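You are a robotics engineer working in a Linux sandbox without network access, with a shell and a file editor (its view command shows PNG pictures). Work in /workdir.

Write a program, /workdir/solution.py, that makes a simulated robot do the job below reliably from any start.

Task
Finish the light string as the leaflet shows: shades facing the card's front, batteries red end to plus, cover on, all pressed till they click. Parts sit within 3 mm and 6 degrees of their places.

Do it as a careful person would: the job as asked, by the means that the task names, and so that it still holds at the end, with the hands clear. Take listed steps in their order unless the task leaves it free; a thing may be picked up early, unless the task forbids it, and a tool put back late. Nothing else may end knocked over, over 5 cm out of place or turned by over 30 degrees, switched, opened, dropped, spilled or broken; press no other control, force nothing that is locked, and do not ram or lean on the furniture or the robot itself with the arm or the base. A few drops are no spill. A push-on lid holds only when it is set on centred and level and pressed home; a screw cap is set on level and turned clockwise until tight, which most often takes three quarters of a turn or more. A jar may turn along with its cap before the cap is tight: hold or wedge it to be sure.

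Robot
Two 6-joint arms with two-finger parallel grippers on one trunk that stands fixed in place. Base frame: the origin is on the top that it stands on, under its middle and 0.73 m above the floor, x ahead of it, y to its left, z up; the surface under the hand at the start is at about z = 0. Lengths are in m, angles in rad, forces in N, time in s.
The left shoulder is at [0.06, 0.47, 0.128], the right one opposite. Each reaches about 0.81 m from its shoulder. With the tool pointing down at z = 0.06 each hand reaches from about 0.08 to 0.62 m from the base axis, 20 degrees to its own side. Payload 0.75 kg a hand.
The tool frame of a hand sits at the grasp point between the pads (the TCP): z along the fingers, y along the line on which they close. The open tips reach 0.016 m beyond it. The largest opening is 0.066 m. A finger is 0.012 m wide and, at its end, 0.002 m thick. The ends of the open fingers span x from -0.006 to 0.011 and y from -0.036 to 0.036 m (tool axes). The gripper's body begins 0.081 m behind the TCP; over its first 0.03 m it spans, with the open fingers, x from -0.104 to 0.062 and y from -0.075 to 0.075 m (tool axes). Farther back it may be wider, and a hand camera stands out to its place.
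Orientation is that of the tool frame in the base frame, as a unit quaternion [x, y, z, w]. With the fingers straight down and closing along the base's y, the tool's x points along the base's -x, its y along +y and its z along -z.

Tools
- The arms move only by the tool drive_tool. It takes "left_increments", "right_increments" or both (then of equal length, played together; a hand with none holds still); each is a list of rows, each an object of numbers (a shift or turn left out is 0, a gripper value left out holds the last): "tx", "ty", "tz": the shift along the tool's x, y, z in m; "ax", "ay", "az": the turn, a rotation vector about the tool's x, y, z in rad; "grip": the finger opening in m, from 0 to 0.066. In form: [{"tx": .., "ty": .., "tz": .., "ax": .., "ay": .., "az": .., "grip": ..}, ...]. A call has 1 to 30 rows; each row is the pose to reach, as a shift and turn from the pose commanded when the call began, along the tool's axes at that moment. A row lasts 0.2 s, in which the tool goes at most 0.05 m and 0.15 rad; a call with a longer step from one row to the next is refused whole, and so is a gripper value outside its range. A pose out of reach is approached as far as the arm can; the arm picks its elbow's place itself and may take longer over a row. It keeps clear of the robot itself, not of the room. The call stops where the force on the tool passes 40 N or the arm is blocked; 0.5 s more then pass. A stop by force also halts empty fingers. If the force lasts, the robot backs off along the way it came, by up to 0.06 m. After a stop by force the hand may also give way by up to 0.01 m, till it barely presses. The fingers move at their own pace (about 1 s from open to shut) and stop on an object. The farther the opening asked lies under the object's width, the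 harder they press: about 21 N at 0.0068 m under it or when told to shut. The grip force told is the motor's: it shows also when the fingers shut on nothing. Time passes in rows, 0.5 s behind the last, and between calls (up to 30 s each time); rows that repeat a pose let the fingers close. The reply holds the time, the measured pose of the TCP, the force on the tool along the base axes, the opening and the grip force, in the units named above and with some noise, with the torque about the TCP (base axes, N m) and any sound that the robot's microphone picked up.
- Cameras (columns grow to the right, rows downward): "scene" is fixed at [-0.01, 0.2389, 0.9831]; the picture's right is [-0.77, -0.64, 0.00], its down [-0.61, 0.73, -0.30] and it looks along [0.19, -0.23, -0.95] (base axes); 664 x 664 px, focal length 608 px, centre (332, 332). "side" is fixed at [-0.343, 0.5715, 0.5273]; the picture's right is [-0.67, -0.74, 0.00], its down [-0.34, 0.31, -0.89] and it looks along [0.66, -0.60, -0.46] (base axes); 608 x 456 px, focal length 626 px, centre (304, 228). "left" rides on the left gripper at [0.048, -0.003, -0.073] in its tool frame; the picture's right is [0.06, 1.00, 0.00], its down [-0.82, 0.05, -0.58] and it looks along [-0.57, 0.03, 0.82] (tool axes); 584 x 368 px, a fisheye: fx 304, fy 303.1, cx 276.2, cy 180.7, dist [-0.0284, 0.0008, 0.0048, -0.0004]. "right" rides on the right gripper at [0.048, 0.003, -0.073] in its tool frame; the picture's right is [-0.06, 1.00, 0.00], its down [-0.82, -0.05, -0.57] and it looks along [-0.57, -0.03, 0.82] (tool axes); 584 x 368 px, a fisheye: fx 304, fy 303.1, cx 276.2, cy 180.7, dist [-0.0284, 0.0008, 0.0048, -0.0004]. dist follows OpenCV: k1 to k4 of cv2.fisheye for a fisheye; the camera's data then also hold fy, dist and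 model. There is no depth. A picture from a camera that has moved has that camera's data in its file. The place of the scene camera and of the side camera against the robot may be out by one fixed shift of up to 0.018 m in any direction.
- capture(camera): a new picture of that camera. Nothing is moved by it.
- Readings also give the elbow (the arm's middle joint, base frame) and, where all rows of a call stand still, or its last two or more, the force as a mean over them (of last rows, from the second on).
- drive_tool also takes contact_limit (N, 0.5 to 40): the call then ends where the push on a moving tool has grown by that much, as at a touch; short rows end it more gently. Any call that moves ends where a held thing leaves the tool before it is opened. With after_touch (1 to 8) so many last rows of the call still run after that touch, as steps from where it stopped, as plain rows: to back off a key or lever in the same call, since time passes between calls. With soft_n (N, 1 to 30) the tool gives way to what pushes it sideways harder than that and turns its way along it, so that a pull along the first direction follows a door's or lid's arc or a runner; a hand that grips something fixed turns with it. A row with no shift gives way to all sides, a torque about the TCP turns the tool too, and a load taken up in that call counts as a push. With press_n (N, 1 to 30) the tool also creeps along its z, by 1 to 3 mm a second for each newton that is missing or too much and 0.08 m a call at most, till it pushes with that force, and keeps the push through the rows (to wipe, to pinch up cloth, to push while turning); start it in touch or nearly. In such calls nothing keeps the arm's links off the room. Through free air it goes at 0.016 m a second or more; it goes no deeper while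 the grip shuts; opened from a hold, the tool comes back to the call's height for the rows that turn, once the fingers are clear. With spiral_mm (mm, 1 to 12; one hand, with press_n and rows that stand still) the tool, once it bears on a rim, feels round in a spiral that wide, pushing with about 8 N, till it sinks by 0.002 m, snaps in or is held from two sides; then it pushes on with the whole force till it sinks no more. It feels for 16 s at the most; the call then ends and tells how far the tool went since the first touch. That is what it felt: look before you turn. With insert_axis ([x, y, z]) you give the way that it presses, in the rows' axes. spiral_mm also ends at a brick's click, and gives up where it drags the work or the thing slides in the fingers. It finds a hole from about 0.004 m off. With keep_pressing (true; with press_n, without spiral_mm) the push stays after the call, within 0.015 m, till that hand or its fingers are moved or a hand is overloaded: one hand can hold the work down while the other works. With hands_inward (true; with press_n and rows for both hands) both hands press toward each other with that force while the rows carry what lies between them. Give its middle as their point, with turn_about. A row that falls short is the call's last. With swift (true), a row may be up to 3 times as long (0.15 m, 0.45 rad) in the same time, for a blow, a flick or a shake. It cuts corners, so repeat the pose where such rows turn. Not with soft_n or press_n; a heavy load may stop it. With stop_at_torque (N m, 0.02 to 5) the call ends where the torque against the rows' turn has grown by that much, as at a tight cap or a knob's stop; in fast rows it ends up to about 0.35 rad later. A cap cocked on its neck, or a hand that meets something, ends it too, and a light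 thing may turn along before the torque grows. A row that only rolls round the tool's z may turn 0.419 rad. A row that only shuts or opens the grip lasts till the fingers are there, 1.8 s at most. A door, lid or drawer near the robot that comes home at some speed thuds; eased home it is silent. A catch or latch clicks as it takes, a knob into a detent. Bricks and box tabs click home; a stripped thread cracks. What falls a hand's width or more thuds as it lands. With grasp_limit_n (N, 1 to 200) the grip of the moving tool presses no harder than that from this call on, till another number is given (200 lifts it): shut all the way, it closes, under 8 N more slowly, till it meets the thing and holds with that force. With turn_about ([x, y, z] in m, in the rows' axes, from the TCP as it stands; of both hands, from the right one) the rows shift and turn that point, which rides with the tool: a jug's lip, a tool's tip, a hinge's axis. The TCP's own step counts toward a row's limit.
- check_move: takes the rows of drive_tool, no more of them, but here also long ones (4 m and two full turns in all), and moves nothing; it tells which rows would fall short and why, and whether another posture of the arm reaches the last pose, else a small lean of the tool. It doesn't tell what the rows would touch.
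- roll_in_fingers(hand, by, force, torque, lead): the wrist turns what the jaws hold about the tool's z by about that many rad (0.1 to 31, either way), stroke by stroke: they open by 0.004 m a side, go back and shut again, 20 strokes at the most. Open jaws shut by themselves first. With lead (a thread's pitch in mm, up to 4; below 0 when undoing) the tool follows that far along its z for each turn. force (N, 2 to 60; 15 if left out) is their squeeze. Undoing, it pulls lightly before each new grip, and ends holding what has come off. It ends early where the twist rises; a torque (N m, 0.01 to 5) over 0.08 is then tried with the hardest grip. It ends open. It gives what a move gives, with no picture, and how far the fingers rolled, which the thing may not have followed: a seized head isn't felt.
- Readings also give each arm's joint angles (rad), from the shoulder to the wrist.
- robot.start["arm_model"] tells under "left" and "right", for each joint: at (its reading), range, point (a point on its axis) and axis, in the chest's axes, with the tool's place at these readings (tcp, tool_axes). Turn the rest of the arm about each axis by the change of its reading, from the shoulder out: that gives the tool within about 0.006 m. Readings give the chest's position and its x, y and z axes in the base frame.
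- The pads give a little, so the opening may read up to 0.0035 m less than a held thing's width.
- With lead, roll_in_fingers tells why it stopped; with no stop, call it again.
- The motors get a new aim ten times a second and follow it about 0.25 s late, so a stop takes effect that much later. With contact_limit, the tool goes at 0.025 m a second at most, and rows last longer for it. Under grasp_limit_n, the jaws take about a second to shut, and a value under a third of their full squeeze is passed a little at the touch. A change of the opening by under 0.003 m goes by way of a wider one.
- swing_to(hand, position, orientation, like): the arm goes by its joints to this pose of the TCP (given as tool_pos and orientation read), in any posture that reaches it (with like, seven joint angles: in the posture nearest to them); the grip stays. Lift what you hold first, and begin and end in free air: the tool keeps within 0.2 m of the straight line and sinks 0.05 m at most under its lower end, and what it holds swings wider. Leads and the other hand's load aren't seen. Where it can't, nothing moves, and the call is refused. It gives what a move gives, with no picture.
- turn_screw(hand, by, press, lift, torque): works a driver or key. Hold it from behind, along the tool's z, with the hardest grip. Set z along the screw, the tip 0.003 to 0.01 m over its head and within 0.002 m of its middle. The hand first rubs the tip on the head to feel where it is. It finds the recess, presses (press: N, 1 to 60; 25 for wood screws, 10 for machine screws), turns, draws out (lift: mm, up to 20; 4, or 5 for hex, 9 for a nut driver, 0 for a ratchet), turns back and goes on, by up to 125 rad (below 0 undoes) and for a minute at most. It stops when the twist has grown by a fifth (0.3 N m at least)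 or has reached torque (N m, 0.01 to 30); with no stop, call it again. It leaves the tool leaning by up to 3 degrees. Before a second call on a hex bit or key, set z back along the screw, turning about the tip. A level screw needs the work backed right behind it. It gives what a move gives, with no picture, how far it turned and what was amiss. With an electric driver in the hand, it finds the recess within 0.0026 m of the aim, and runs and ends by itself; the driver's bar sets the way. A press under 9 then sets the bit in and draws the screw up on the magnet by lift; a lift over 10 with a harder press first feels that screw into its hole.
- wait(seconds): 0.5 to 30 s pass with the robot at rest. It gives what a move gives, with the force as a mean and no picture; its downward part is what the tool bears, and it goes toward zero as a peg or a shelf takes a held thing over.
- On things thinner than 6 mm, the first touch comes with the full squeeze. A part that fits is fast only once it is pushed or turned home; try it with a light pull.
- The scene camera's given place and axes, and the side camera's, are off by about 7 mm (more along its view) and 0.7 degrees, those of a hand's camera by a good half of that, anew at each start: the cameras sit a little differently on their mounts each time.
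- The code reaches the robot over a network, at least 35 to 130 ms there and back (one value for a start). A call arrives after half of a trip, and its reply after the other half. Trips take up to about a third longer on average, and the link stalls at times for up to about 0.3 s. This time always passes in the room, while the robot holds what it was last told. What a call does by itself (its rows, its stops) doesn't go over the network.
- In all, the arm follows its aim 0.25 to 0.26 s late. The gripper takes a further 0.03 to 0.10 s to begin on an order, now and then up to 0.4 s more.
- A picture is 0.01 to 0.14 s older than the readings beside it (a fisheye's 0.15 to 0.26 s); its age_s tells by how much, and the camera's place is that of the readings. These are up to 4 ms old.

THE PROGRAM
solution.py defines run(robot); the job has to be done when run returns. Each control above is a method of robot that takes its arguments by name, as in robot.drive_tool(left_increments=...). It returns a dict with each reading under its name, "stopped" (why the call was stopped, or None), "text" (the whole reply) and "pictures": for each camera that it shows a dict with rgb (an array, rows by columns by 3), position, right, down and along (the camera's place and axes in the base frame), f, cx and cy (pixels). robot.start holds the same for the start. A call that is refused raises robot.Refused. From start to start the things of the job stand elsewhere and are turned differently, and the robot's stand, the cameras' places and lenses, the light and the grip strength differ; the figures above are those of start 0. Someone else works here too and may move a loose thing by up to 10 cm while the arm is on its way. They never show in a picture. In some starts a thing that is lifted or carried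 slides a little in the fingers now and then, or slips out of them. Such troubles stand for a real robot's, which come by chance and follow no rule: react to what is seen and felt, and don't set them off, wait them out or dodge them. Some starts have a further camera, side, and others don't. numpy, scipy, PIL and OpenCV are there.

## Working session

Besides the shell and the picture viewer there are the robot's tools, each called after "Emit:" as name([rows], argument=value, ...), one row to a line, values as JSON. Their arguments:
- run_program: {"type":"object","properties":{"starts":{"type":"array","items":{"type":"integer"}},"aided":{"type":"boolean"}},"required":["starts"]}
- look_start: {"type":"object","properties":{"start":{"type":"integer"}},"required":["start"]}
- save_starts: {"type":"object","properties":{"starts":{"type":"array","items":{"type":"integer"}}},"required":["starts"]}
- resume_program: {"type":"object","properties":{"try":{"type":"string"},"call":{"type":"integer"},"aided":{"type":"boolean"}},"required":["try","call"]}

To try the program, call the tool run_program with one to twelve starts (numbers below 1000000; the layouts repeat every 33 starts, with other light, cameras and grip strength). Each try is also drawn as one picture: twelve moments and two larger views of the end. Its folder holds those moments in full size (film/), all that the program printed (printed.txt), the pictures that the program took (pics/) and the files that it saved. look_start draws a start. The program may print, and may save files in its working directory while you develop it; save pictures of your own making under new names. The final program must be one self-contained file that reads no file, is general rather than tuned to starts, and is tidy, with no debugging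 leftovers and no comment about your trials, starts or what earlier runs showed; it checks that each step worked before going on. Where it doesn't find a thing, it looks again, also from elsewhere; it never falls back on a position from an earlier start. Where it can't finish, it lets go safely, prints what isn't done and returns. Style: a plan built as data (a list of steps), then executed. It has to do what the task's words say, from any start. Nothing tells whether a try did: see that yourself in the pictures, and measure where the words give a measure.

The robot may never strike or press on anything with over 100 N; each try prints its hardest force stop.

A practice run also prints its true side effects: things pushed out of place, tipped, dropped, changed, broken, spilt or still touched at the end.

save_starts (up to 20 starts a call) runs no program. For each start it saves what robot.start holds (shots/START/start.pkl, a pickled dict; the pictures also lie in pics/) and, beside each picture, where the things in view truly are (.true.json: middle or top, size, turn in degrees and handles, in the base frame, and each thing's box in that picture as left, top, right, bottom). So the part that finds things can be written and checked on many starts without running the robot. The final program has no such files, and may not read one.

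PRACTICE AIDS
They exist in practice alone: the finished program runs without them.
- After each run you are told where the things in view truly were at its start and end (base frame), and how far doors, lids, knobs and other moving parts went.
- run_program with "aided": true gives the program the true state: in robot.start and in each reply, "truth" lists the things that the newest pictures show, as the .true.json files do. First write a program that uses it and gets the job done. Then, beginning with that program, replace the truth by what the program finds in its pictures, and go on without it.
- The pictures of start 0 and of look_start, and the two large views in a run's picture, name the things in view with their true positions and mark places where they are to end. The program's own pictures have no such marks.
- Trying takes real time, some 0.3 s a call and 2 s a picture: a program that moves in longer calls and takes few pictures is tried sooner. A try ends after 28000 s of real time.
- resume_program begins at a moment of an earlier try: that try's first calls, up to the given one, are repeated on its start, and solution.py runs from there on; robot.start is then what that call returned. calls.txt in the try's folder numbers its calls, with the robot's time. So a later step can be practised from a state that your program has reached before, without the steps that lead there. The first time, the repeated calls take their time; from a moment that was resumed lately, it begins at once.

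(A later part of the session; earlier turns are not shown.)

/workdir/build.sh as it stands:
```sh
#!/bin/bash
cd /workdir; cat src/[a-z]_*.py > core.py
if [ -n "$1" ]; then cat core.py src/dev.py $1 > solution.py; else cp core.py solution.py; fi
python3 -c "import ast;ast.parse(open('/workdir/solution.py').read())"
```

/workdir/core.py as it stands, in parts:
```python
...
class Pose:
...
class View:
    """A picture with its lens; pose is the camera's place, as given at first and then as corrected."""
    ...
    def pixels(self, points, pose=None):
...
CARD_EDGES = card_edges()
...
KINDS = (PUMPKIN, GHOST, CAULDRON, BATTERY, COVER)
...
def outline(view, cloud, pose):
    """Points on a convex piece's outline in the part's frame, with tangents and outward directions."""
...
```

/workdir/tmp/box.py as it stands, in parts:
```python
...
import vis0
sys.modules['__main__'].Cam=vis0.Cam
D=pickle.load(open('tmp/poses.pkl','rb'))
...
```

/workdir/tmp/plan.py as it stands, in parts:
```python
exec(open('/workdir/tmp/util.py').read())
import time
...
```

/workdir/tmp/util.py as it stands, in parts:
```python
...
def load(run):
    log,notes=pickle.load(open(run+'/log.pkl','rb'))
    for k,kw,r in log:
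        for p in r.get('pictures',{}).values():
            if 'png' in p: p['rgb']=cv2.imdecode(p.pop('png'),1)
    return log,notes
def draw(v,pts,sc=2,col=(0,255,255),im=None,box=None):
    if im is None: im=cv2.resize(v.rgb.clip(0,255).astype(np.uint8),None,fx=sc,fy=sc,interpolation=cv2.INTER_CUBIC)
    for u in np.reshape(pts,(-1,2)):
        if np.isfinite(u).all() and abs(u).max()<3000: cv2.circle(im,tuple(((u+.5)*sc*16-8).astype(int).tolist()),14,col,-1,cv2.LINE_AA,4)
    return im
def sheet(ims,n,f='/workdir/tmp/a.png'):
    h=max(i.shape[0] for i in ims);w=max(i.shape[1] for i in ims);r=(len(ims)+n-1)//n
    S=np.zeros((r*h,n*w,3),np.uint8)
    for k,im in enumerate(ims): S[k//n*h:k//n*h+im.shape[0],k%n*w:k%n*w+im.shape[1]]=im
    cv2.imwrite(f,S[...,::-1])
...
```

Emit:
run_program(starts=[0])

```text
start 0: the program ran to its end; ended at 614 s after 466 calls; force stops 0; side effects: none; picture: runs/010_start0/film.png
truly, at the start (base frame, m): pumpkin shade middle [0.231, 0.269, 0.02], turned 175.0 degrees; ghost shade middle [0.17, -0.234, 0.022], turned -85.0 degrees; cauldron shade middle [0.157, 0.301, 0.017], turned -120.0 degrees; pumpkin shade middle [0.412, -0.254, 0.02], turned -137.0 degrees; ghost shade middle [0.374, 0.323, 0.022], turned 52.0 degrees; cauldron shade middle [0.312, 0.223, 0.017], turned -76.0 degrees; battery middle [0.287, -0.287, 0.011], turned -90.0 degrees; battery middle [0.327, -0.287, 0.011], turned -90.0 degrees; battery cover middle [0.151, -0.359, 0.011], turned -103.0 degrees; light string card middle [0.275, -0.01, 0.024], turned -90.0 degrees; leaflet middle [0.528, 0.077, 0.133], turned -86.0 degrees; ball of twine middle [0.274, 0.428, 0.036], turned -111.0 degrees
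truly, at the end (base frame, m): pumpkin shade middle [0.254, 0.15, 0.036], turned -90.0 degrees; ghost shade middle [0.254, -0.034, 0.038], turned -90.0 degrees; cauldron shade middle [0.254, 0.058, 0.033], turned -120.0 degrees; pumpkin shade middle [0.298, 0.012, 0.036], turned -90.0 degrees; ghost shade middle [0.298, 0.104, 0.038], turned -90.0 degrees; cauldron shade middle [0.298, -0.08, 0.033], turned -144.0 degrees; battery middle [0.291, -0.148, 0.022], turned -90.0 degrees; battery middle [0.261, -0.148, 0.021], turned -89.0 degrees; battery cover middle [0.151, -0.359, 0.011], turned -103.0 degrees; ball of twine middle [0.274, 0.428, 0.036], turned -111.0 degrees; leaflet middle [0.528, 0.077, 0.133], turned -86.0 degrees
[439] fit the front battery: the battery does not sit right
[447] fit the front battery: the battery does not sit right
[455] fit the front battery: the battery does not sit right
[463] fit the front battery: the battery does not sit right
[466] NOT DONE: fit the front battery
[466] NOT DONE: fit the cover
calls 467 pics 64 cpu 12
```

```bash
cd /workdir; ls runs/010_start0; cut -c1-230 runs/010_start0/trace.txt | head -150
```

```text
calls.txt
film
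film.png
log.pkl
pics
printed.txt
solution.py
trace.txt
[3]    card 430 [ -0.5 -15.   -6.  -15.8   5.1   3.1]
[3] leaflet [443.6  86.2   0. ] yaw 4.0 0.98
[3] stock [('pum', 0.93, [424.0, -244.0]), ('pum', 0.93, [240.0, 280.0]), ('gho', 0.92, [386.0, 334.0]), ('gho', 0.76, [180.0, -224.0]), ('cau', 0.99, [164.0, 310.0]), ('cau', 0.97, [320.0, 234.0]), ('bat', 0.77, [338.0, -280.0]),
[3] fingers right True [-13.9  -0.2  -1.4  -1.8   2.7   3.9]
[5]    card 320 [-16.3   0.8  18.4   3.8   4.3  -2.4]
[7]    card 351 [ 0.4  1.8 -0.2  0.6  0.1  0.5]
[7] fingers left True [ 7.3  4.4  2.8  2.3 -0.4 -3.4]
[10]    card 330 [-20.6   2.5 -37.1   4.7   8.6  -1.3]
[12]    card 351 [-1.4  0.2  0.6  1.3  0.7 -0.3]
[12] ## done: find the card and the parts
[12] STUDY left pumpkin [239.6 280.2   0. ] yaw 0.0
[14]    card 13 [-0.1 -0.8  2.   0.5  0.9  0.1]
[14]    fit <genexpr> pumpkin share 0.73 moved [ 0.  -0.4 -9.3 -0.1  0.3  1.4] at [237.4 278.5   1.4]
[14]    face shown -0.00 turn -177.0 yaw -177.5
[16]    card 75 [-6.1 13.   0.7  2.7  0.   1.5]
[16]    fit <genexpr> pumpkin share 0.69 moved [ 0.4  0.   4.6  4.4 -1.6  0.9] at [241.8 276.9   2.3]
[16]    face shown -0.00 turn -59.0 yaw -59.3
[19]    card 273 [-10.6   9.1   1.3   1.3   2.1  -1.1]
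[19]    fit <genexpr> pumpkin share 0.78 moved [-0.3  0.3  2.1 -0.3  4.6 -0.2] at [241.5 281.5   2.1]
[19]    face shown 0.71 turn -94.5 yaw -94.7
[19] PICK left pumpkin [241.5 281.5   2.1] yaw -94.7 [241.5 281.5   2.1] yaw -94.7 [ 3.2  0.  23. ] yaw 0.0 
[21]    card 329 [ 1.3 -4.5  1.7 -1.  -0.7 -0.5]
[21]    fit <genexpr> pumpkin share 0.74 moved [-0.5  0.1 12.6 -1.2 -2.  -2.4] at [240.3 279.5  -0.3]
[24]   grip 0 -> 0.039
[25] SET_ON left [262.6 160.1  16. ] yaw 0.3 
[27]    fit measure_load pumpkin share 0.71 moved [ -4.4 -61.6  -0.4   1.3   0.3  -2.5] at [ 4.5  0.3 20.5]
[27]    face shown 0.73 turn -0.9 yaw 0.8
[27]    card 231 [-1.7  6.5 -1.7  1.7  0.7  0.3]
[30]    fit measure_load pumpkin share 0.75 moved [  2.2 -11.3   0.3  -0.4  -0.1   0.1] at [ 4.1  0.2 20.5]
[30]    face shown 0.81 turn -0.5 yaw 1.4
[30]    card 201 [ 0.7 -1.5  0.6 -0.3 -0.  -0. ]
[52]     ['heard: snap']
[52]   lower True left 2.0 miss [ 0.8  0.4 -2. ] z [53.1 51.2 49.  46.9 44.8 43.3 41.4 40.4 39.5] Fz [1.3 2.7 1.3 2.5 2.4 1.5 2.2 2.  1.4 2.2 2.7 2.4 3.2 4.7 8.7]
[54]   grip 0.053 -> 0.0529
[57]    card 196 [ 4.7 -3.8 -0.2 -0.3 -0.5 -1.1]
[57]    fit inspect pumpkin share 0.73 moved [ 0.4 -7.   1.1 -1.3  0.   1.7] at [261.3 160.1  17.7]
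[57]    face shown 0.58 turn 0.6 yaw 1.0
[57] INSPECT [ 0.   0.  11.1 -1.3  0.   1.7]
[57] ## done: fit a pumpkin on bulb 1
[57] STUDY right pumpkin [ 423.6 -243.8    0. ] yaw 0.0
[60]    card 104 [-7.5 -2.7 -2.2 -0.1  0.2  0.6]
[60]    fit <genexpr> pumpkin share 0.78 moved [-0.3 -0.5 12.6  0.6  0.7  0.9] at [ 422.2 -243.1    0.9]
[60]    face shown 0.55 turn -48.7 yaw -48.0
[60] PICK right pumpkin [ 422.2 -243.1    0.9] yaw -48.0 [ 422.2 -243.1    0.9] yaw -48.0 [ 3.2  0.  23. ] yaw 0.0 
[62]    card 0 [0. 0. 0. 0. 0. 0.]
[62]    fit <genexpr> pumpkin share 0.73 moved [-0.5 -0.5 18.9  2.3  0.1 -1.9] at [ 424.5 -243.    -1. ]
[69]   grip 0 -> 0.0389
[70] SET_ON right [307.4  22.3  16. ] yaw 0.3 
[72]    fit measure_load pumpkin share 0.65 moved [ 10.  -79.2   0.5  -0.1  -0.2  -2.7] at [ 3.1 -0.2 20.3]
[72]    face shown 0.94 turn 0.1 yaw -0.1
[72]    card 242 [0.9 0.8 0.3 0.6 0.3 1.6]
[77]    fit measure_load pumpkin share 0.78 moved [ 3.  -7.8  0.6 -0.4 -0.1  0.2] at [ 2.7 -0.3 20.4]
[77]    face shown 0.98 turn -0.1 yaw 0.0
[77]    card 182 [-0.   2.6  0.   0.3 -0.   0. ]
[100]     ['heard: snap']
[100]   lower True left 1.0 miss [ 0.7 -0.3 -1. ] z [51.7 50.  48.  46.4 44.5 42.2 40.8 40.3 39.2] Fz [1.7 2.3 0.7 2.1 1.8 2.8 2.3 1.1 1.8 1.5 2.7 2.6 1.8 1.8 2.7 2.8 8.2]
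[102]   grip 0.0532 -> 0.0532
[105]    card 296 [-0.7  1.6  0.4 -0.   0.2  0.1]
[105]    fit inspect pumpkin share 0.73 moved [-0.  -7.3  1.1 -1.   0.1  1.2] at [306.4  22.4  17.2]
[105]    face shown 0.72 turn 0.0 yaw 0.4
[105] INSPECT [ 0.   0.   1.9 -1.   0.1  1.2]
[105] ## done: fit a pumpkin on bulb 4
[105] STUDY left ghost [385.6 334.2   0. ] yaw 0.0
[108]    card 92 [-2.4  5.7  0.5  0.9  1.3  0.7]
[108]    fit <genexpr> ghost share 0.77 moved [-0.   0.3 17.7 -3.7 -0.4  0.3] at [381.8 333.8   0.3]
[108]    face shown 0.00 turn 131.5 yaw 132.5
[110]    card 213 [-1.5 -1.7  1.1  1.   1.1  1.6]
[110]    fit <genexpr> ghost share 0.87 moved [ 0.4 -0.1 18.5  2.3  2.   0.5] at [384.1 335.8   0.7]
[110]    face shown 0.00 turn 8.7 yaw 10.8
[113]    card 61 [-2.4 -4.6 -1.7 -0.3 -0.   2.5]
[113]    fit <genexpr> ghost share 0.73 moved [-0.4  0.2 -9.3 -0.1 -3.9  1.3] at [384.1 331.9   2. ]
[113]    face shown 0.57 turn 140.9 yaw 142.4
[113] PICK left ghost [384.1 331.9   2. ] yaw 142.4 [384.1 331.9   2. ] yaw 142.4 [ 3.2  0.  28. ] yaw 0.0 
[115]    card 87 [-5.6 -1.2  1.1 -0.7  1.7 -0.3]
[115]    fit <genexpr> ghost share 0.80 moved [ -0.2  -0.6 -36.9  -0.1   2.   -1.6] at [383.9 334.    0.4]
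[120]   grip 0 -> 0.0318
[121] SET_ON left [306.9 114.3  16. ] yaw 0.3 
[123]    fit measure_load ghost share 0.88 moved [ 6.5 27.  -0.3  0.4  0.   0.1] at [ 3.6  0.  28.1]
[123]    face shown 0.95 turn 2.1 yaw -2.1
[123]    card 204 [-0.5 -5.8 -0.4 -1.2 -0.5 -0.3]
[127]    fit measure_load ghost share 0.99 moved [ 7.7  0.8 -0.1 -0.1  0.   0.6] at [ 3.4  0.  28.7]
[127]    face shown 0.98 turn 0.7 yaw -2.9
[127]    card 186 [ 0.2 -0.1 -0.   0.1  0.2 -0. ]
[150]     ['heard: snap']
[150]   lower True left -1.3 miss [-0.5 -0.4  1.3] z [59.6 58.4 57.4 54.4 52.6 51.4 49.  46.7 45.2] Fz [0.7 1.6 2.6 2.7 2.  3.1 1.7 1.4 2.2 5.2 2.4 1.4 1.6 1.4 1.9 6.3]
[152]   grip 0.0458 -> 0.0461
[155]    card 233 [ 1.  -1.3  0.5 -0.4 -0.3 -0.1]
[155]    fit inspect ghost share 0.72 moved [-1.4 16.3 -6.1 -1.2 -0.1 -0.4] at [305.6 114.3  15.6]
[155]    face shown 0.91 turn 0.4 yaw 0.4
[155] INSPECT [ 0.   0.   1.5 -1.2 -0.1 -0.4]
[155] ## done: fit a ghost on bulb 2
[155] STUDY right ghost [ 179.6 -223.8    0. ] yaw 0.0
[159]    card 55 [-0.4  2.8  1.4 -1.5 -0.   1.5]
[159]    fit <genexpr> ghost share 0.72 moved [-0.1  0.3 23.3 -3.7 -0.3 -0.1] at [ 179.8 -224.1   -0.1]
[159]    face shown 0.84 turn 3.4 yaw 4.7
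[159] PICK right ghost [ 179.8 -224.1   -0.1] yaw 4.7 [ 179.8 -224.1   -0.1] yaw 4.7 [ 3.2  0.  28. ] yaw 0.0 
[161]    card 67 [-2.6 -8.8 -1.1  0.4  0.7 -2.3]
[161]    fit <genexpr> ghost share 0.81 moved [ 0.6  0.7 85.   1.   0.3 -1. ] at [ 180.8 -223.9   -1.1]
[171]   grip 0 -> 0.0321
[172] SET_ON right [263.7 -23.9  16. ] yaw 0.3 
[174]    fit measure_load ghost share 0.94 moved [-6.   6.7 -0.4  0.5 -0.1 -1.7] at [ 3.7 -0.1 26.3]
[174]    face shown 0.95 turn -4.2 yaw 4.2
[174]    card 195 [-0.   4.8  1.   0.3 -0.1  0.7]
[177]    fit measure_load ghost share 0.93 moved [-1.5  7.   0.1 -0.1 -0.   0.2] at [ 3.6 -0.1 26.5]
[177]    face shown 0.95 turn -0.0 yaw 4.2
[177]    card 226 [ 0.5  2.2  0.4  0.2  0.  -0. ]
[200]     ['heard: snap']
[200]   lower True left -1.0 miss [-0.4 -0.1  1. ] z [57.8 55.7 54.7 52.3 49.9 48.1 45.7 44.3 43.5] Fz [ 1.8  1.5  1.7 -0.1  0.5  1.3  0.9  1.6  2.4  1.5  1.5  2.   1.7  0.7  2.4  3.7  6.5]
[202]   grip 0.046 -> 0.0458
[205]    card 191 [ 0.4  0.3  0.2 -0.5  0.7  0. ]
[205]    fit inspect ghost share 0.62 moved [ 4.  17.6 -0.3 -2.   0.   0.5] at [261.7 -23.9  16.5]
[205]    face shown 0.86 turn -0.4 yaw -0.1
[205] INSPECT [ 0.   0.  -7.  -2.   0.   0.5]
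[205] ## done: fit a ghost on bulb 5
[205] STUDY left cauldron [163.6 310.2   0. ] yaw 0.0
[208]    card 16 [ 1.2  0.2  0.5 -0.   1.3 -1. ]
[208]    fit <genexpr> cauldron share 0.80 moved [-0.2 -0.9 -2.1  2.  -0.4 -0.8] at [163.6 309.8  -0.8]
[208] PICK left cauldron [163.6 309.8  -0.8] yaw -0.1 [163.6 309.8  -0.8] yaw -0.1 [ 3.2  0.  23. ] yaw 0.0 
[210]    card 0 [0. 0. 0. 0. 0. 0.]
[210]    fit <genexpr> cauldron share 0.91 moved [ 0.  -2.3  2.5  0.7  0.2  0.1] at [164.3 310.   -0.7]
[221]   grip 0 -> 0.0365
[222] SET_ON left [263.2  68.1  16. ] yaw 0.3 
[224]    fit measure_load cauldron share 0.72 moved [ 4.5 -7.5  0.1 -0.8  0.1  3.9] at [ 2.4  0.1 26.9]
[224]    card 140 [-0.2  0.9  0.1  0.3  0.2  0.1]
[230]    fit measure_load cauldron share 0.77 moved [-0.5 -3.4 -0.2 -0.2  0.1  0.1] at [ 2.2  0.2 27. ]
[230]    card 152 [ 1.2 -1.4  0.1 -0.4  0.1 -0.5]
[250]     ['heard: snap']
[250]   lower True left -3.3 miss [-0.3 -0.1  3.3] z [57.3 54.2 51.2 50.2 48.6 47.1 44.4 43.1 41.7] Fz [2.  1.6 1.8 1.4 1.4 2.  1.3 1.2 1.7 2.  1.5 2.3 2.9 3.1 2.3 2.1 3.  4.7]
[252]   grip 0.0504 -> 0.0505
[255]    card 158 [-0.3 -1.8  1.1 -0.3 -0.6 -0.3]
[255]    fit inspect cauldron share 0.98 moved [ -8.3 -10.   -0.1  -2.4  -0.2  -0.7] at [260.7  67.9  15.3]
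[255] INSPECT [ 0.   0.   0.  -2.4 -0.2 -0.7]
[255] ## done: fit a cauldron on bulb 3
[255] STUDY left cauldron [319.6 234.2   0. ] yaw 0.0
[257]    card 133 [1.5 6.3 1.4 0.1 0.2 0.7]
[257]    fit <genexpr> cauldron share 0.74 moved [-0.1 -0.6 -1.3  2.6 -0.5 -1. ] at [318.2 233.7  -1. ]
[257] PICK left cauldron [318.2 233.7  -1. ] yaw -0.1 [318.2 233.7  -1. ] yaw 59.9 [ 3.2  0.  23. ] yaw 0.0 
[259]    card 17 [ 0.4  0.4  1.4 -0.3  0.1 -0.1]
[259]    fit <genexpr> cauldron share 0.78 moved [ 0.2 -0.2 -4.9  1.4 -1.2  0.4] at [319.6 232.5  -0.6]
[268]   grip 0 -> 0.0371
[269] SET_DOWN left right
[271]    fit measure_load cauldron share 0.72 moved [ -1.2 -24.4  -0.2  -0.9   0.1   0.9] at [ 2.3  0.1 23.9]
[271]    card 68 [-1.2  0.3 -0.4 -0.4 -0.3  0.3]
[278]   lower False left -3.2 miss [-0.7  0.4  3.2] z [33.6 30.6 27.4 24.8 23.4 23.1] Fz [ 2.2  1.8  1.3  2.5  5.6 10. ]
[280]   grip 0.0511 -> 0.0511
[281] PICK right cauldron [140.6  19.4  -3.2] yaw 0.6 [140.6  19.4  -3.2] yaw 0.6 [ 3.2  0.  23. ] yaw 0.0 
[284]    card 133 [-0.2 -2.3  0.9  0.5 -0.8 -0.9]
[284]    fit <genexpr> cauldron share 0.78 moved [-0.4 -1.8 -7.7  1.1  1.1  1. ] at [141.7  20.5  -2.2]
[289]   grip 0 -> 0.037
[290] SET_ON right [308.  -69.7  16. ] yaw 0.3 
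```

View /workdir/runs/010_start0/film.png

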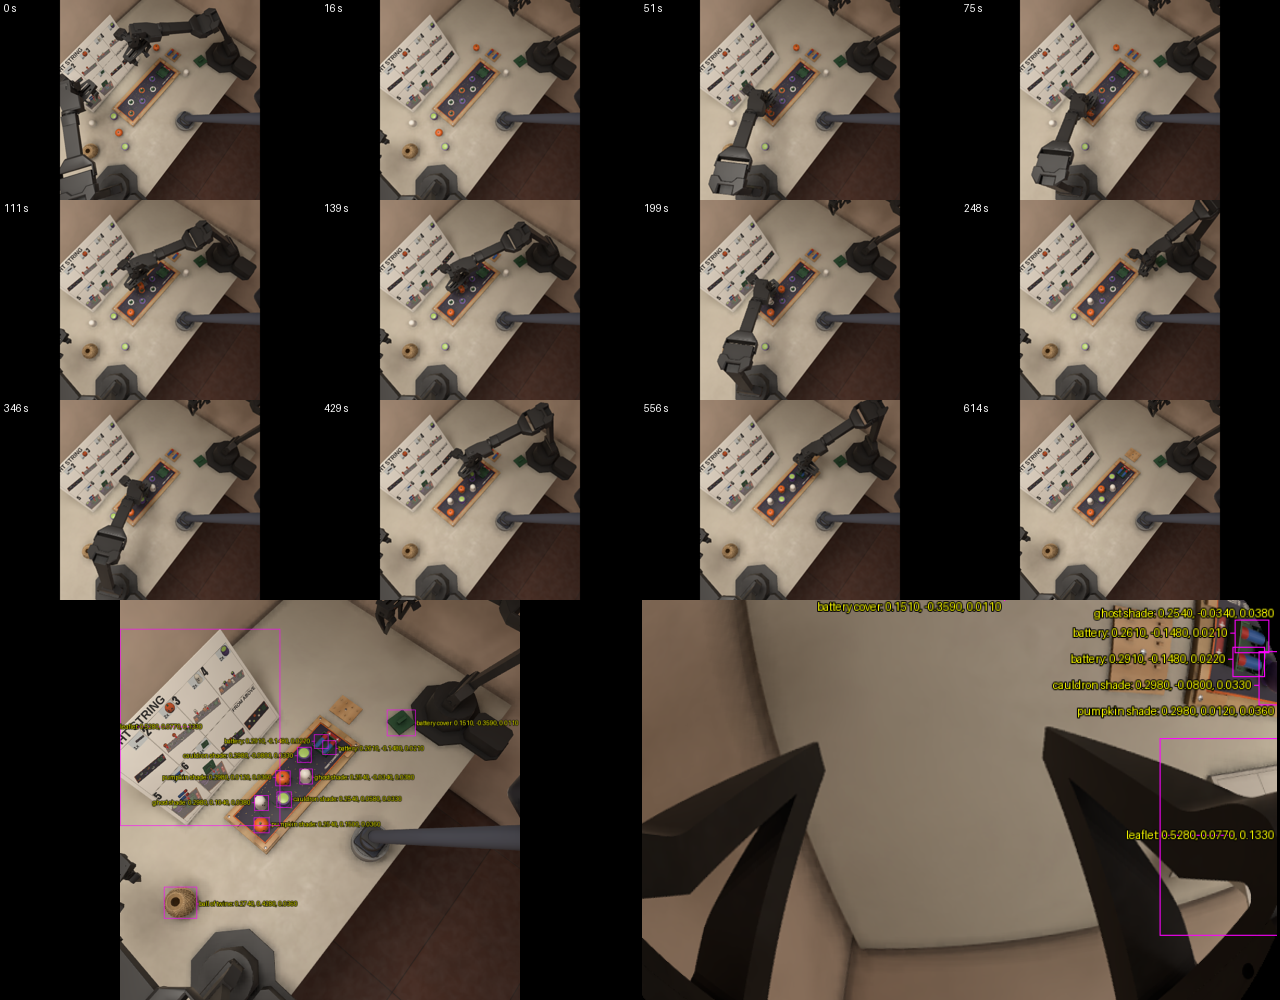

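```bash
cd /workdir && cut -c1-250 runs/010_start0/trace.txt | sed -n '151,215p'
cat > tmp/fits.py <<'EOF'
# usage: fits.py run [by] [kind] [calls..]: overlay of fitted outlines
exec(open('/workdir/tmp/util.py').read())
KD={k.name:k for k in KINDS}
def nview(log,n):
    v=View(log[n['call']][2]['pictures'][n['arm']]);v.pose=Pose(*n['cam'])
    if 'clear' in n: v.clear=np.unpackbits(n['clear']).reshape(v.clear.shape).astype(np.float32)
    return v
def crop(v,k,p,sc=3,half=200,label=''):
    pts=np.vstack([p@outline(v,cl,p)[0] for cl,_ in k.pieces])
    im=draw(v,v.pixels(pts),sc);u=(v.pixels(p@k.cloud.mean(0))*sc).astype(int)
    im=np.pad(im,((half,half),(half,half),(0,0)))[u[1]:u[1]+2*half,u[0]:u[0]+2*half].copy()
    im=np.clip(im.astype(np.float32)*1.5,0,255).astype(np.uint8)
    cv2.putText(im,label,(4,16),0,.5,(255,255,0),1);return im
if __name__=='__main__':
    run=glob.glob(f'/workdir/runs/{sys.argv[1]}*')[0];log,notes=load(run)
    sel=sys.argv[2:]
    ims=[]
    for n in notes:
        if n['t']=='fit' and all((n['kind'].startswith(s) or n['by'].startswith(s) or (s[0].isdigit() and int(s.split('-')[0])<=n['call']<=int(s.split('-')[-1]))) for s in sel):
            ims.append(crop(nview(log,n),KD[n['kind']],Pose(*n['pose']),2 if n['kind']=='cover' else 3 if n['by']!='measure_load' else 2,label=f"{n['call']} {n['by']} {n['share']:.2f}"))
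    sheet(ims[:12],4)
EOF
rm -f tmp/a.png; python3 tmp/fits.py 010 battery
```

```text
[292]    fit measure_load cauldron share 0.78 moved [ 0.2 -7.6 -0.   0.1 -0.2  2.2] at [ 3.3 -0.2 25.2]
[292]    card 167 [-0.2 -2.7  1.8 -0.4 -0.  -0.1]
[297]    fit measure_load cauldron share 0.85 moved [-3.   0.7  0.1  0.1  0.1  0. ] at [ 3.4 -0.1 25.3]
[297]    card 101 [ 0.1  1.7  0.9  0.1 -0.  -0. ]
[323]     ['heard: snap']
[323]   lower True left -2.9 miss [ 0.4 -0.3  2.9] z [53.6 52.2 50.4 47.8 46.4 44.4 42.4 41.4 40.5] Fz [0.4 1.7 0.5 1.5 1.1 1.9 2.5 1.7 1.6 1.2 1.1 2.5 1.4 0.9 2.1 2.1 2.1 3.5 7.9]
[325]   grip 0.0506 -> 0.0507
[328]    card 244 [ 0.6 -0.2 -0.6  0.   0.2  0.4]
[328]    fit inspect cauldron share 0.94 moved [-4.8 -8.7  3.2 -1.9 -0.2 -1.5] at [306.1 -69.8  14.5]
[328] INSPECT [ 0.   0.   0.  -1.9 -0.2 -1.5]
[328] ## done: fit a cauldron on bulb 6
[328] STUDY right battery [ 299.6 -279.8    0. ] yaw 0.0
[330]    card 79 [ 17.5   0.3   5.4  -2.5 -11.2  10.9]
[330]    fit <genexpr> battery share 0.94 moved [-0.2  0.   2.8  4.2  1.1  2.5] at [ 301.8 -278.7    2.5]
[330] PICK right battery [ 301.8 -278.7    2.5] yaw 0.2 [ 301.8 -278.7    2.5] yaw 0.2 [ 0.  -3.2 19.8] yaw -90.0 
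[332]    card 0 [0. 0. 0. 0. 0. 0.]
[332]    fit <genexpr> battery share 0.76 moved [-0.2  0.   7.  -3.6 -2.6  2.4] at [ 298.2 -281.3    5. ]
[337]   grip 0 -> 0.0129
[338] SET_ON right [ 301.4 -138.2   15.5] yaw 0.3 
[340]    fit measure_load battery share 0.72 moved [-0.9 11.4 -4.3 -1.3 -0.4 -2.5] at [ 1.9 -0.4 17.3]
[340]    card 59 [-13.9   0.7  -0.9  -1.3  -0.   -2.2]
[344]    fit measure_load battery share 0.85 moved [-0.5 10.7 -5.   0.2  0.1 -0.3] at [ 2.1 -0.3 17.1]
[344]    card 50 [ 1.  -0.4 -0.9  0.5  0.  -0. ]
[362]   lower False left 0.7 miss [ 0.2 -0.1 -0.7] z [48.5 46.8 45.9 44.9 41.8 41.1 37.  35.8 34.8] Fz [1.3 1.8 1.6 1.7 3.8 5.1 2.1 5.3 2.2 3.2 7.8]
[364]   grip 0.022 -> 0.0219
[365] PRESS right battery [ 301.2 -138.1   16.2] yaw 0.8 [ 301.4 -138.2   15.5] yaw 0.3 
[368]    card 54 [ 0.4  0.6 -0.4 -0.7 -0.  -0.3]
[379]     ['heard: snap']
[379]   lower True left -2.7 miss [-2.3 -0.7  2.7] z [57.9 55.7 52.5 51.5 49.3 49.  48.1 46.7 45.2] Fz [1.1 2.1 2.  1.8 2.9 2.1 4.9 8.  7.8 7.1]
[383]    card 104 [1.  8.6 0.2 0.9 0.4 0.4]
[383]    fit inspect battery share 0.66 moved [-6.8 -0.1  4.   0.1  1.8 -1.5] at [ 301.4 -136.4   14. ]
[383] INSPECT [ 0.   0.   4.   0.1  1.8 -1.5]
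[383] ## done: fit the rear battery
[383] STUDY right battery [ 337.6 -279.8    0. ] yaw 0.0
[385]    card 92 [ 0.   2.4 -1.2  0.5 -0.  -0.9]
[385]    fit <genexpr> battery share 0.72 moved [-0.1  0.   7.4  0.6  1.9  0. ] at [ 338.2 -277.9    0. ]
[385] PICK right battery [ 338.2 -277.9    0. ] yaw 0.4 [ 338.2 -277.9    0. ] yaw 0.4 [ 0.  -3.2 19.8] yaw -90.0 
[387]    card 0 [0. 0. 0. 0. 0. 0.]
[387]    fit <genexpr> battery share 0.80 moved [-0.2 -0.  -2.  -0.4  0.2  0.5] at [ 337.8 -277.7    0.5]
[391]   grip 0 -> 0.0132
[392] SET_ON right [ 271.4 -138.4   15.5] yaw 0.3 
[394]    fit measure_load battery share 0.72 moved [ -0.2 -13.4   5.5  -0.1  -0.3  -2.4] at [ 3.1 -0.3 17.4]
[394]    card 58 [-0.8  1.2 -0.  -0.1 -0.3 -0.8]
[397]    fit measure_load battery share 0.82 moved [ 0.2 16.7 -4.3  0.2  0.  -0.4] at [ 3.3 -0.3 17. ]
[397]    card 47 [ 1.6 -0.1  0.6  0.1  0.  -0.1]
[412]   lower False left -2.0 miss [ 1.  -0.4  2. ] z [46.3 43.9 42.7 41.1 39.5 37.  35.7 34.9 32.5] Fz [0.1 1.6 1.4 1.3 1.  1.8 1.  1.6 1.7 4.5 6.  7.7]
[414]   grip 0.022 -> 0.0217
[415] PRESS right battery [ 270.3 -138.    13.5] yaw 0.7 [ 271.4 -138.4   15.5] yaw 0.3 
[419]    card 50 [-0.1  0.1 -0.1 -0.1 -0.  -0. ]
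[431]     ['heard: snap']
[431]   lower True left -4.5 miss [-0.6 -0.6  4.5] z [55.  54.6 52.1 49.9 47.7 46.5 46.  45.4 43.7] Fz [1.6 2.5 2.2 1.8 2.2 2.7 1.1 2.8 6.2 6.9 7.6]
[435]    card 101 [ 0.9  0.  -0.2 -0.   0.   0.5]
[435]    fit inspect battery share 0.62 moved [-3.9  0.  11.3  0.1  1.5 -3.2] at [ 271.5 -136.9   12.3]
[435] INSPECT [ 0.   0.  11.3  0.1  1.5 -3.2]
[437]    card 103 [-0.1 -0.3 -0.2 -0.  -0.   0.1]
[437]    fit inspect battery share 0.65 moved [-3.9  0.  11.4  0.1  1.5 -3.2] at [ 271.5 -136.9   12.3]
[437] INSPECT [ 0.   0.  11.4  0.1  1.5 -3.2]
[439]    card 101 [ 0.6  0.2 -0.  -0.1 -0.1 -0.1]
[439]    fit inspect battery share 0.65 moved [-5.2  0.  11.6  0.2  1.3 -3.2] at [ 271.6 -137.1   12.3]
[439] INSPECT [ 0.   0.  11.6  0.2  1.3 -3.2]
[439] ## fit the front battery: the battery does not sit right
[439] RECOVER
[443]    card 104 [-0.2  0.3 -0.3  0.  -0.2 -0.3]
[443]    fit inspect battery share 0.65 moved [-1.4  0.1 10.4  0.1  1.6 -3.1] at [ 271.5 -136.8   12.4]
[443] INSPECT [ 0.   0.  10.4  0.1  1.6 -3.1]
```

View /workdir/tmp/a.png

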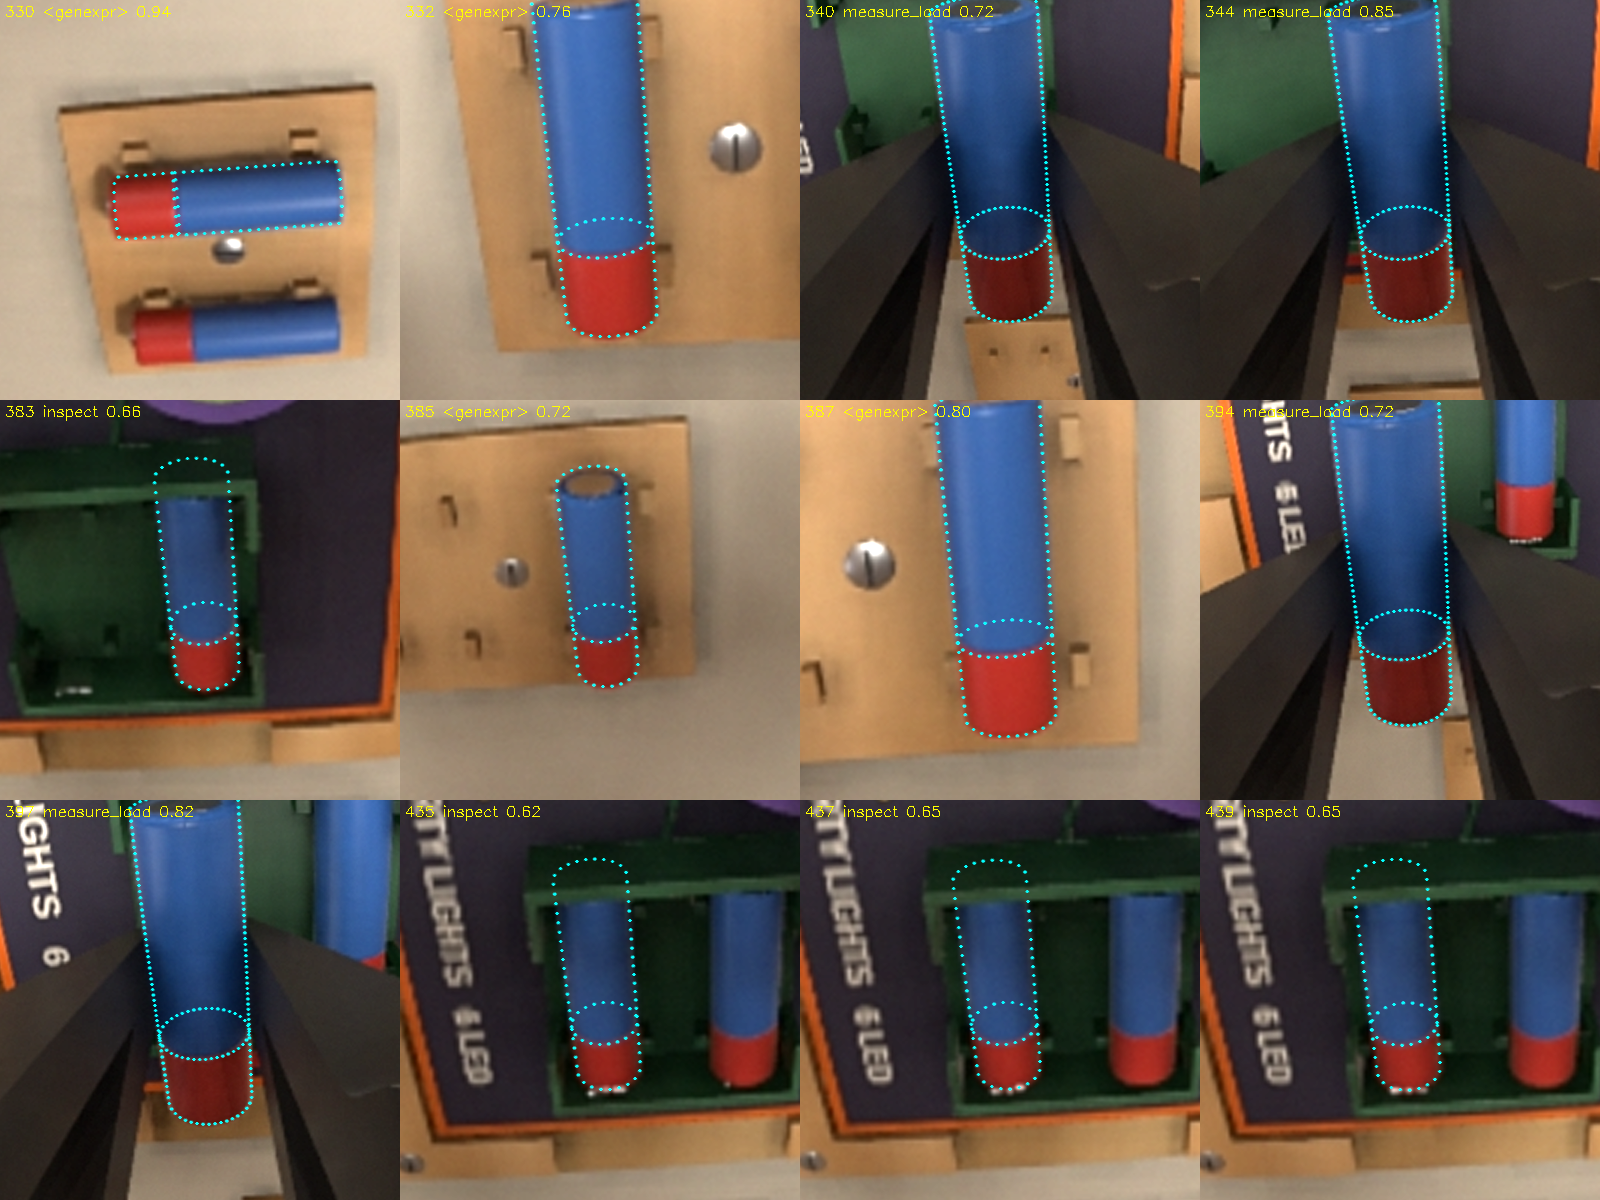

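```bash
cd /workdir && cat > tmp/cards.py <<'EOF'
exec(open('/workdir/tmp/fits.py').read().split("if __name__")[0])
run=glob.glob(f'/workdir/runs/{sys.argv[1]}*')[0];log,notes=load(run);ims=[]
for n in notes:
    if n['t']=='card' and n['arm'] and str(n['call']) in sys.argv[2:]:
        v=nview(log,n);P=Pose(*n['card'])@CARD_EDGES[0];v.rgb=v.rgb*1.3
        im=draw(v,v.pixels(P),1.5);im=draw(v,v.pixels(P,Pose(*n['prior'])),1.5,(255,255,0),im)
        cv2.putText(im,f"{n['call']} {n['count']}",(4,16),0,.5,(255,0,0),1);ims.append(im)
sheet(ims,2)
EOF
rm -f tmp/a.png; python3 tmp/cards.py 010 330 340 385 383
```

```text
(no output)
```

View /workdir/tmp/a.png

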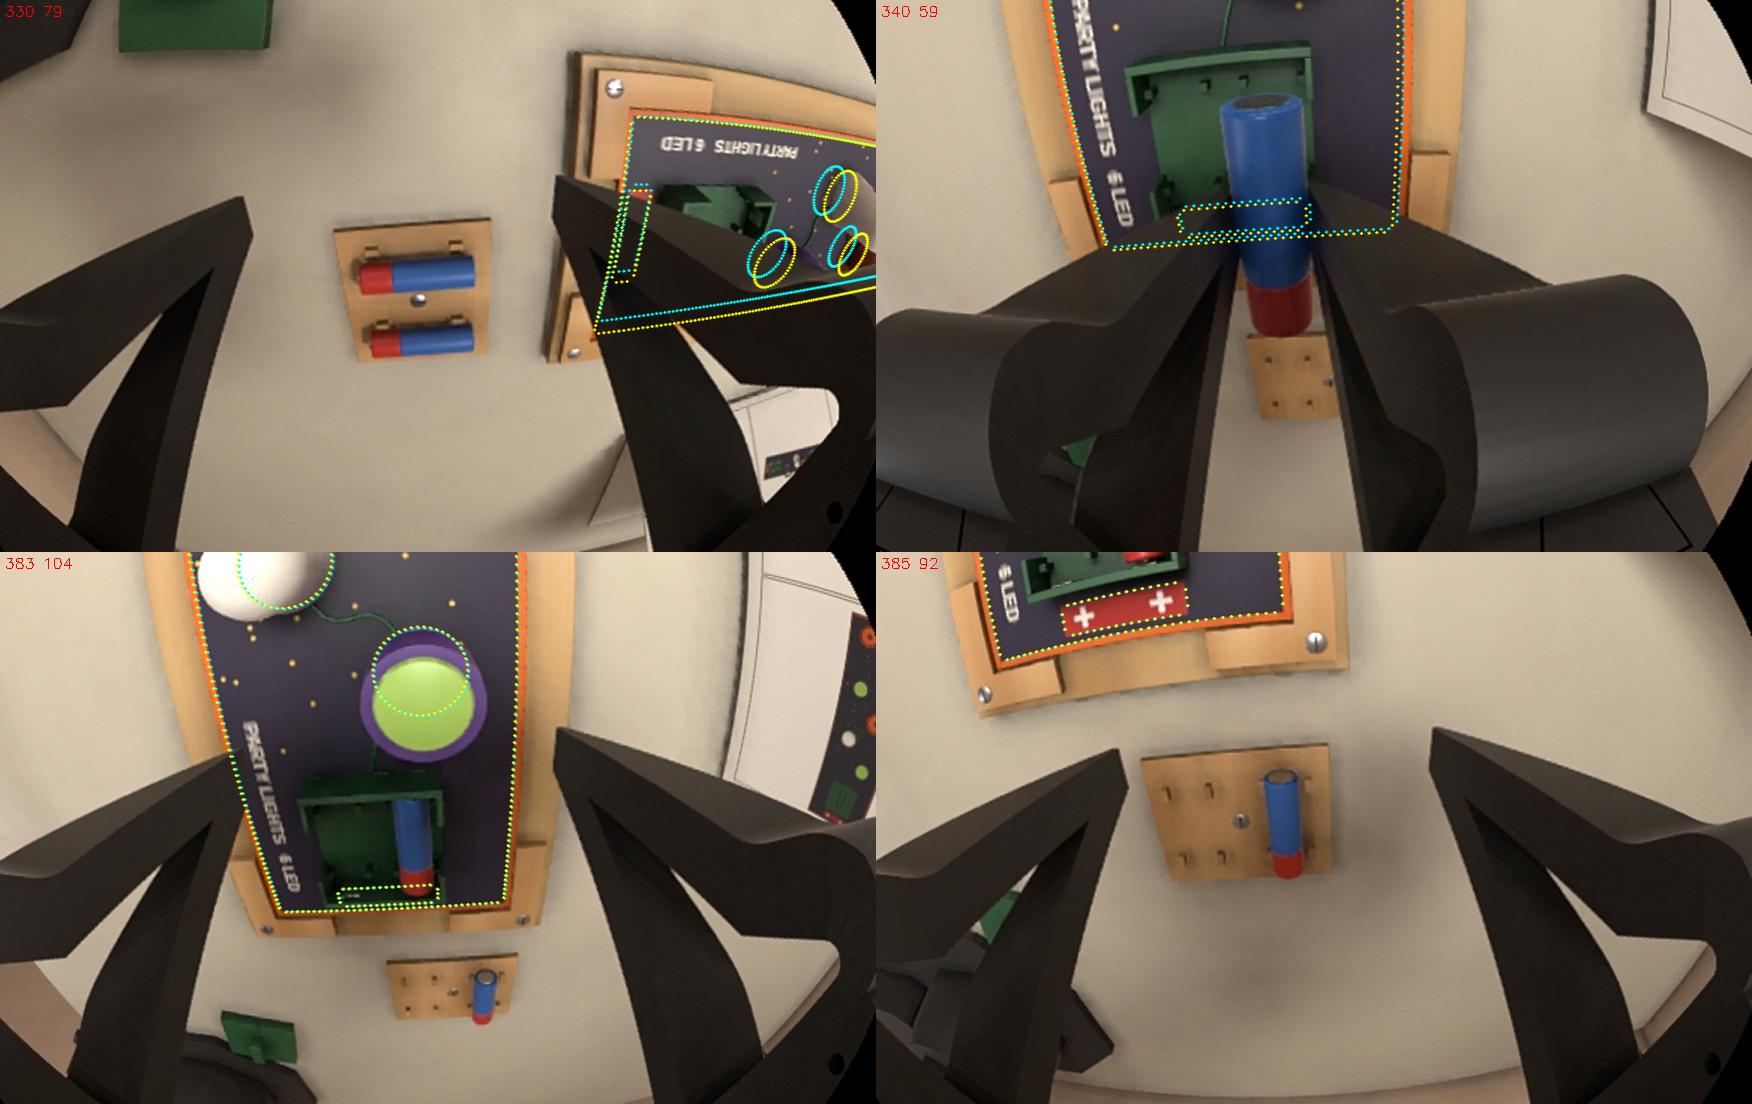

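```bash
cd /workdir && rm -f tmp/a.png; cat > tmp/q.py <<'EOF'
exec(open('/workdir/tmp/fits.py').read().split("if __name__")[0])
log,notes=load('runs/010_start0')
n=[n for n in notes if n['t']=='card' and n['call']==330][0]
v=nview(log,n);P=Pose(*n['card'])@CARD_EDGES[0];v.rgb=v.rgb*1.5
a=draw(v,[],5)[300:1200,1950:]
im=draw(v,v.pixels(P),5);im=draw(v,v.pixels(P,Pose(*n['prior'])),5,(255,255,0),im)
sheet([a,im[300:1200,1950:]],2)
EOF
python3 tmp/q.py
```

```text
(no output)
```

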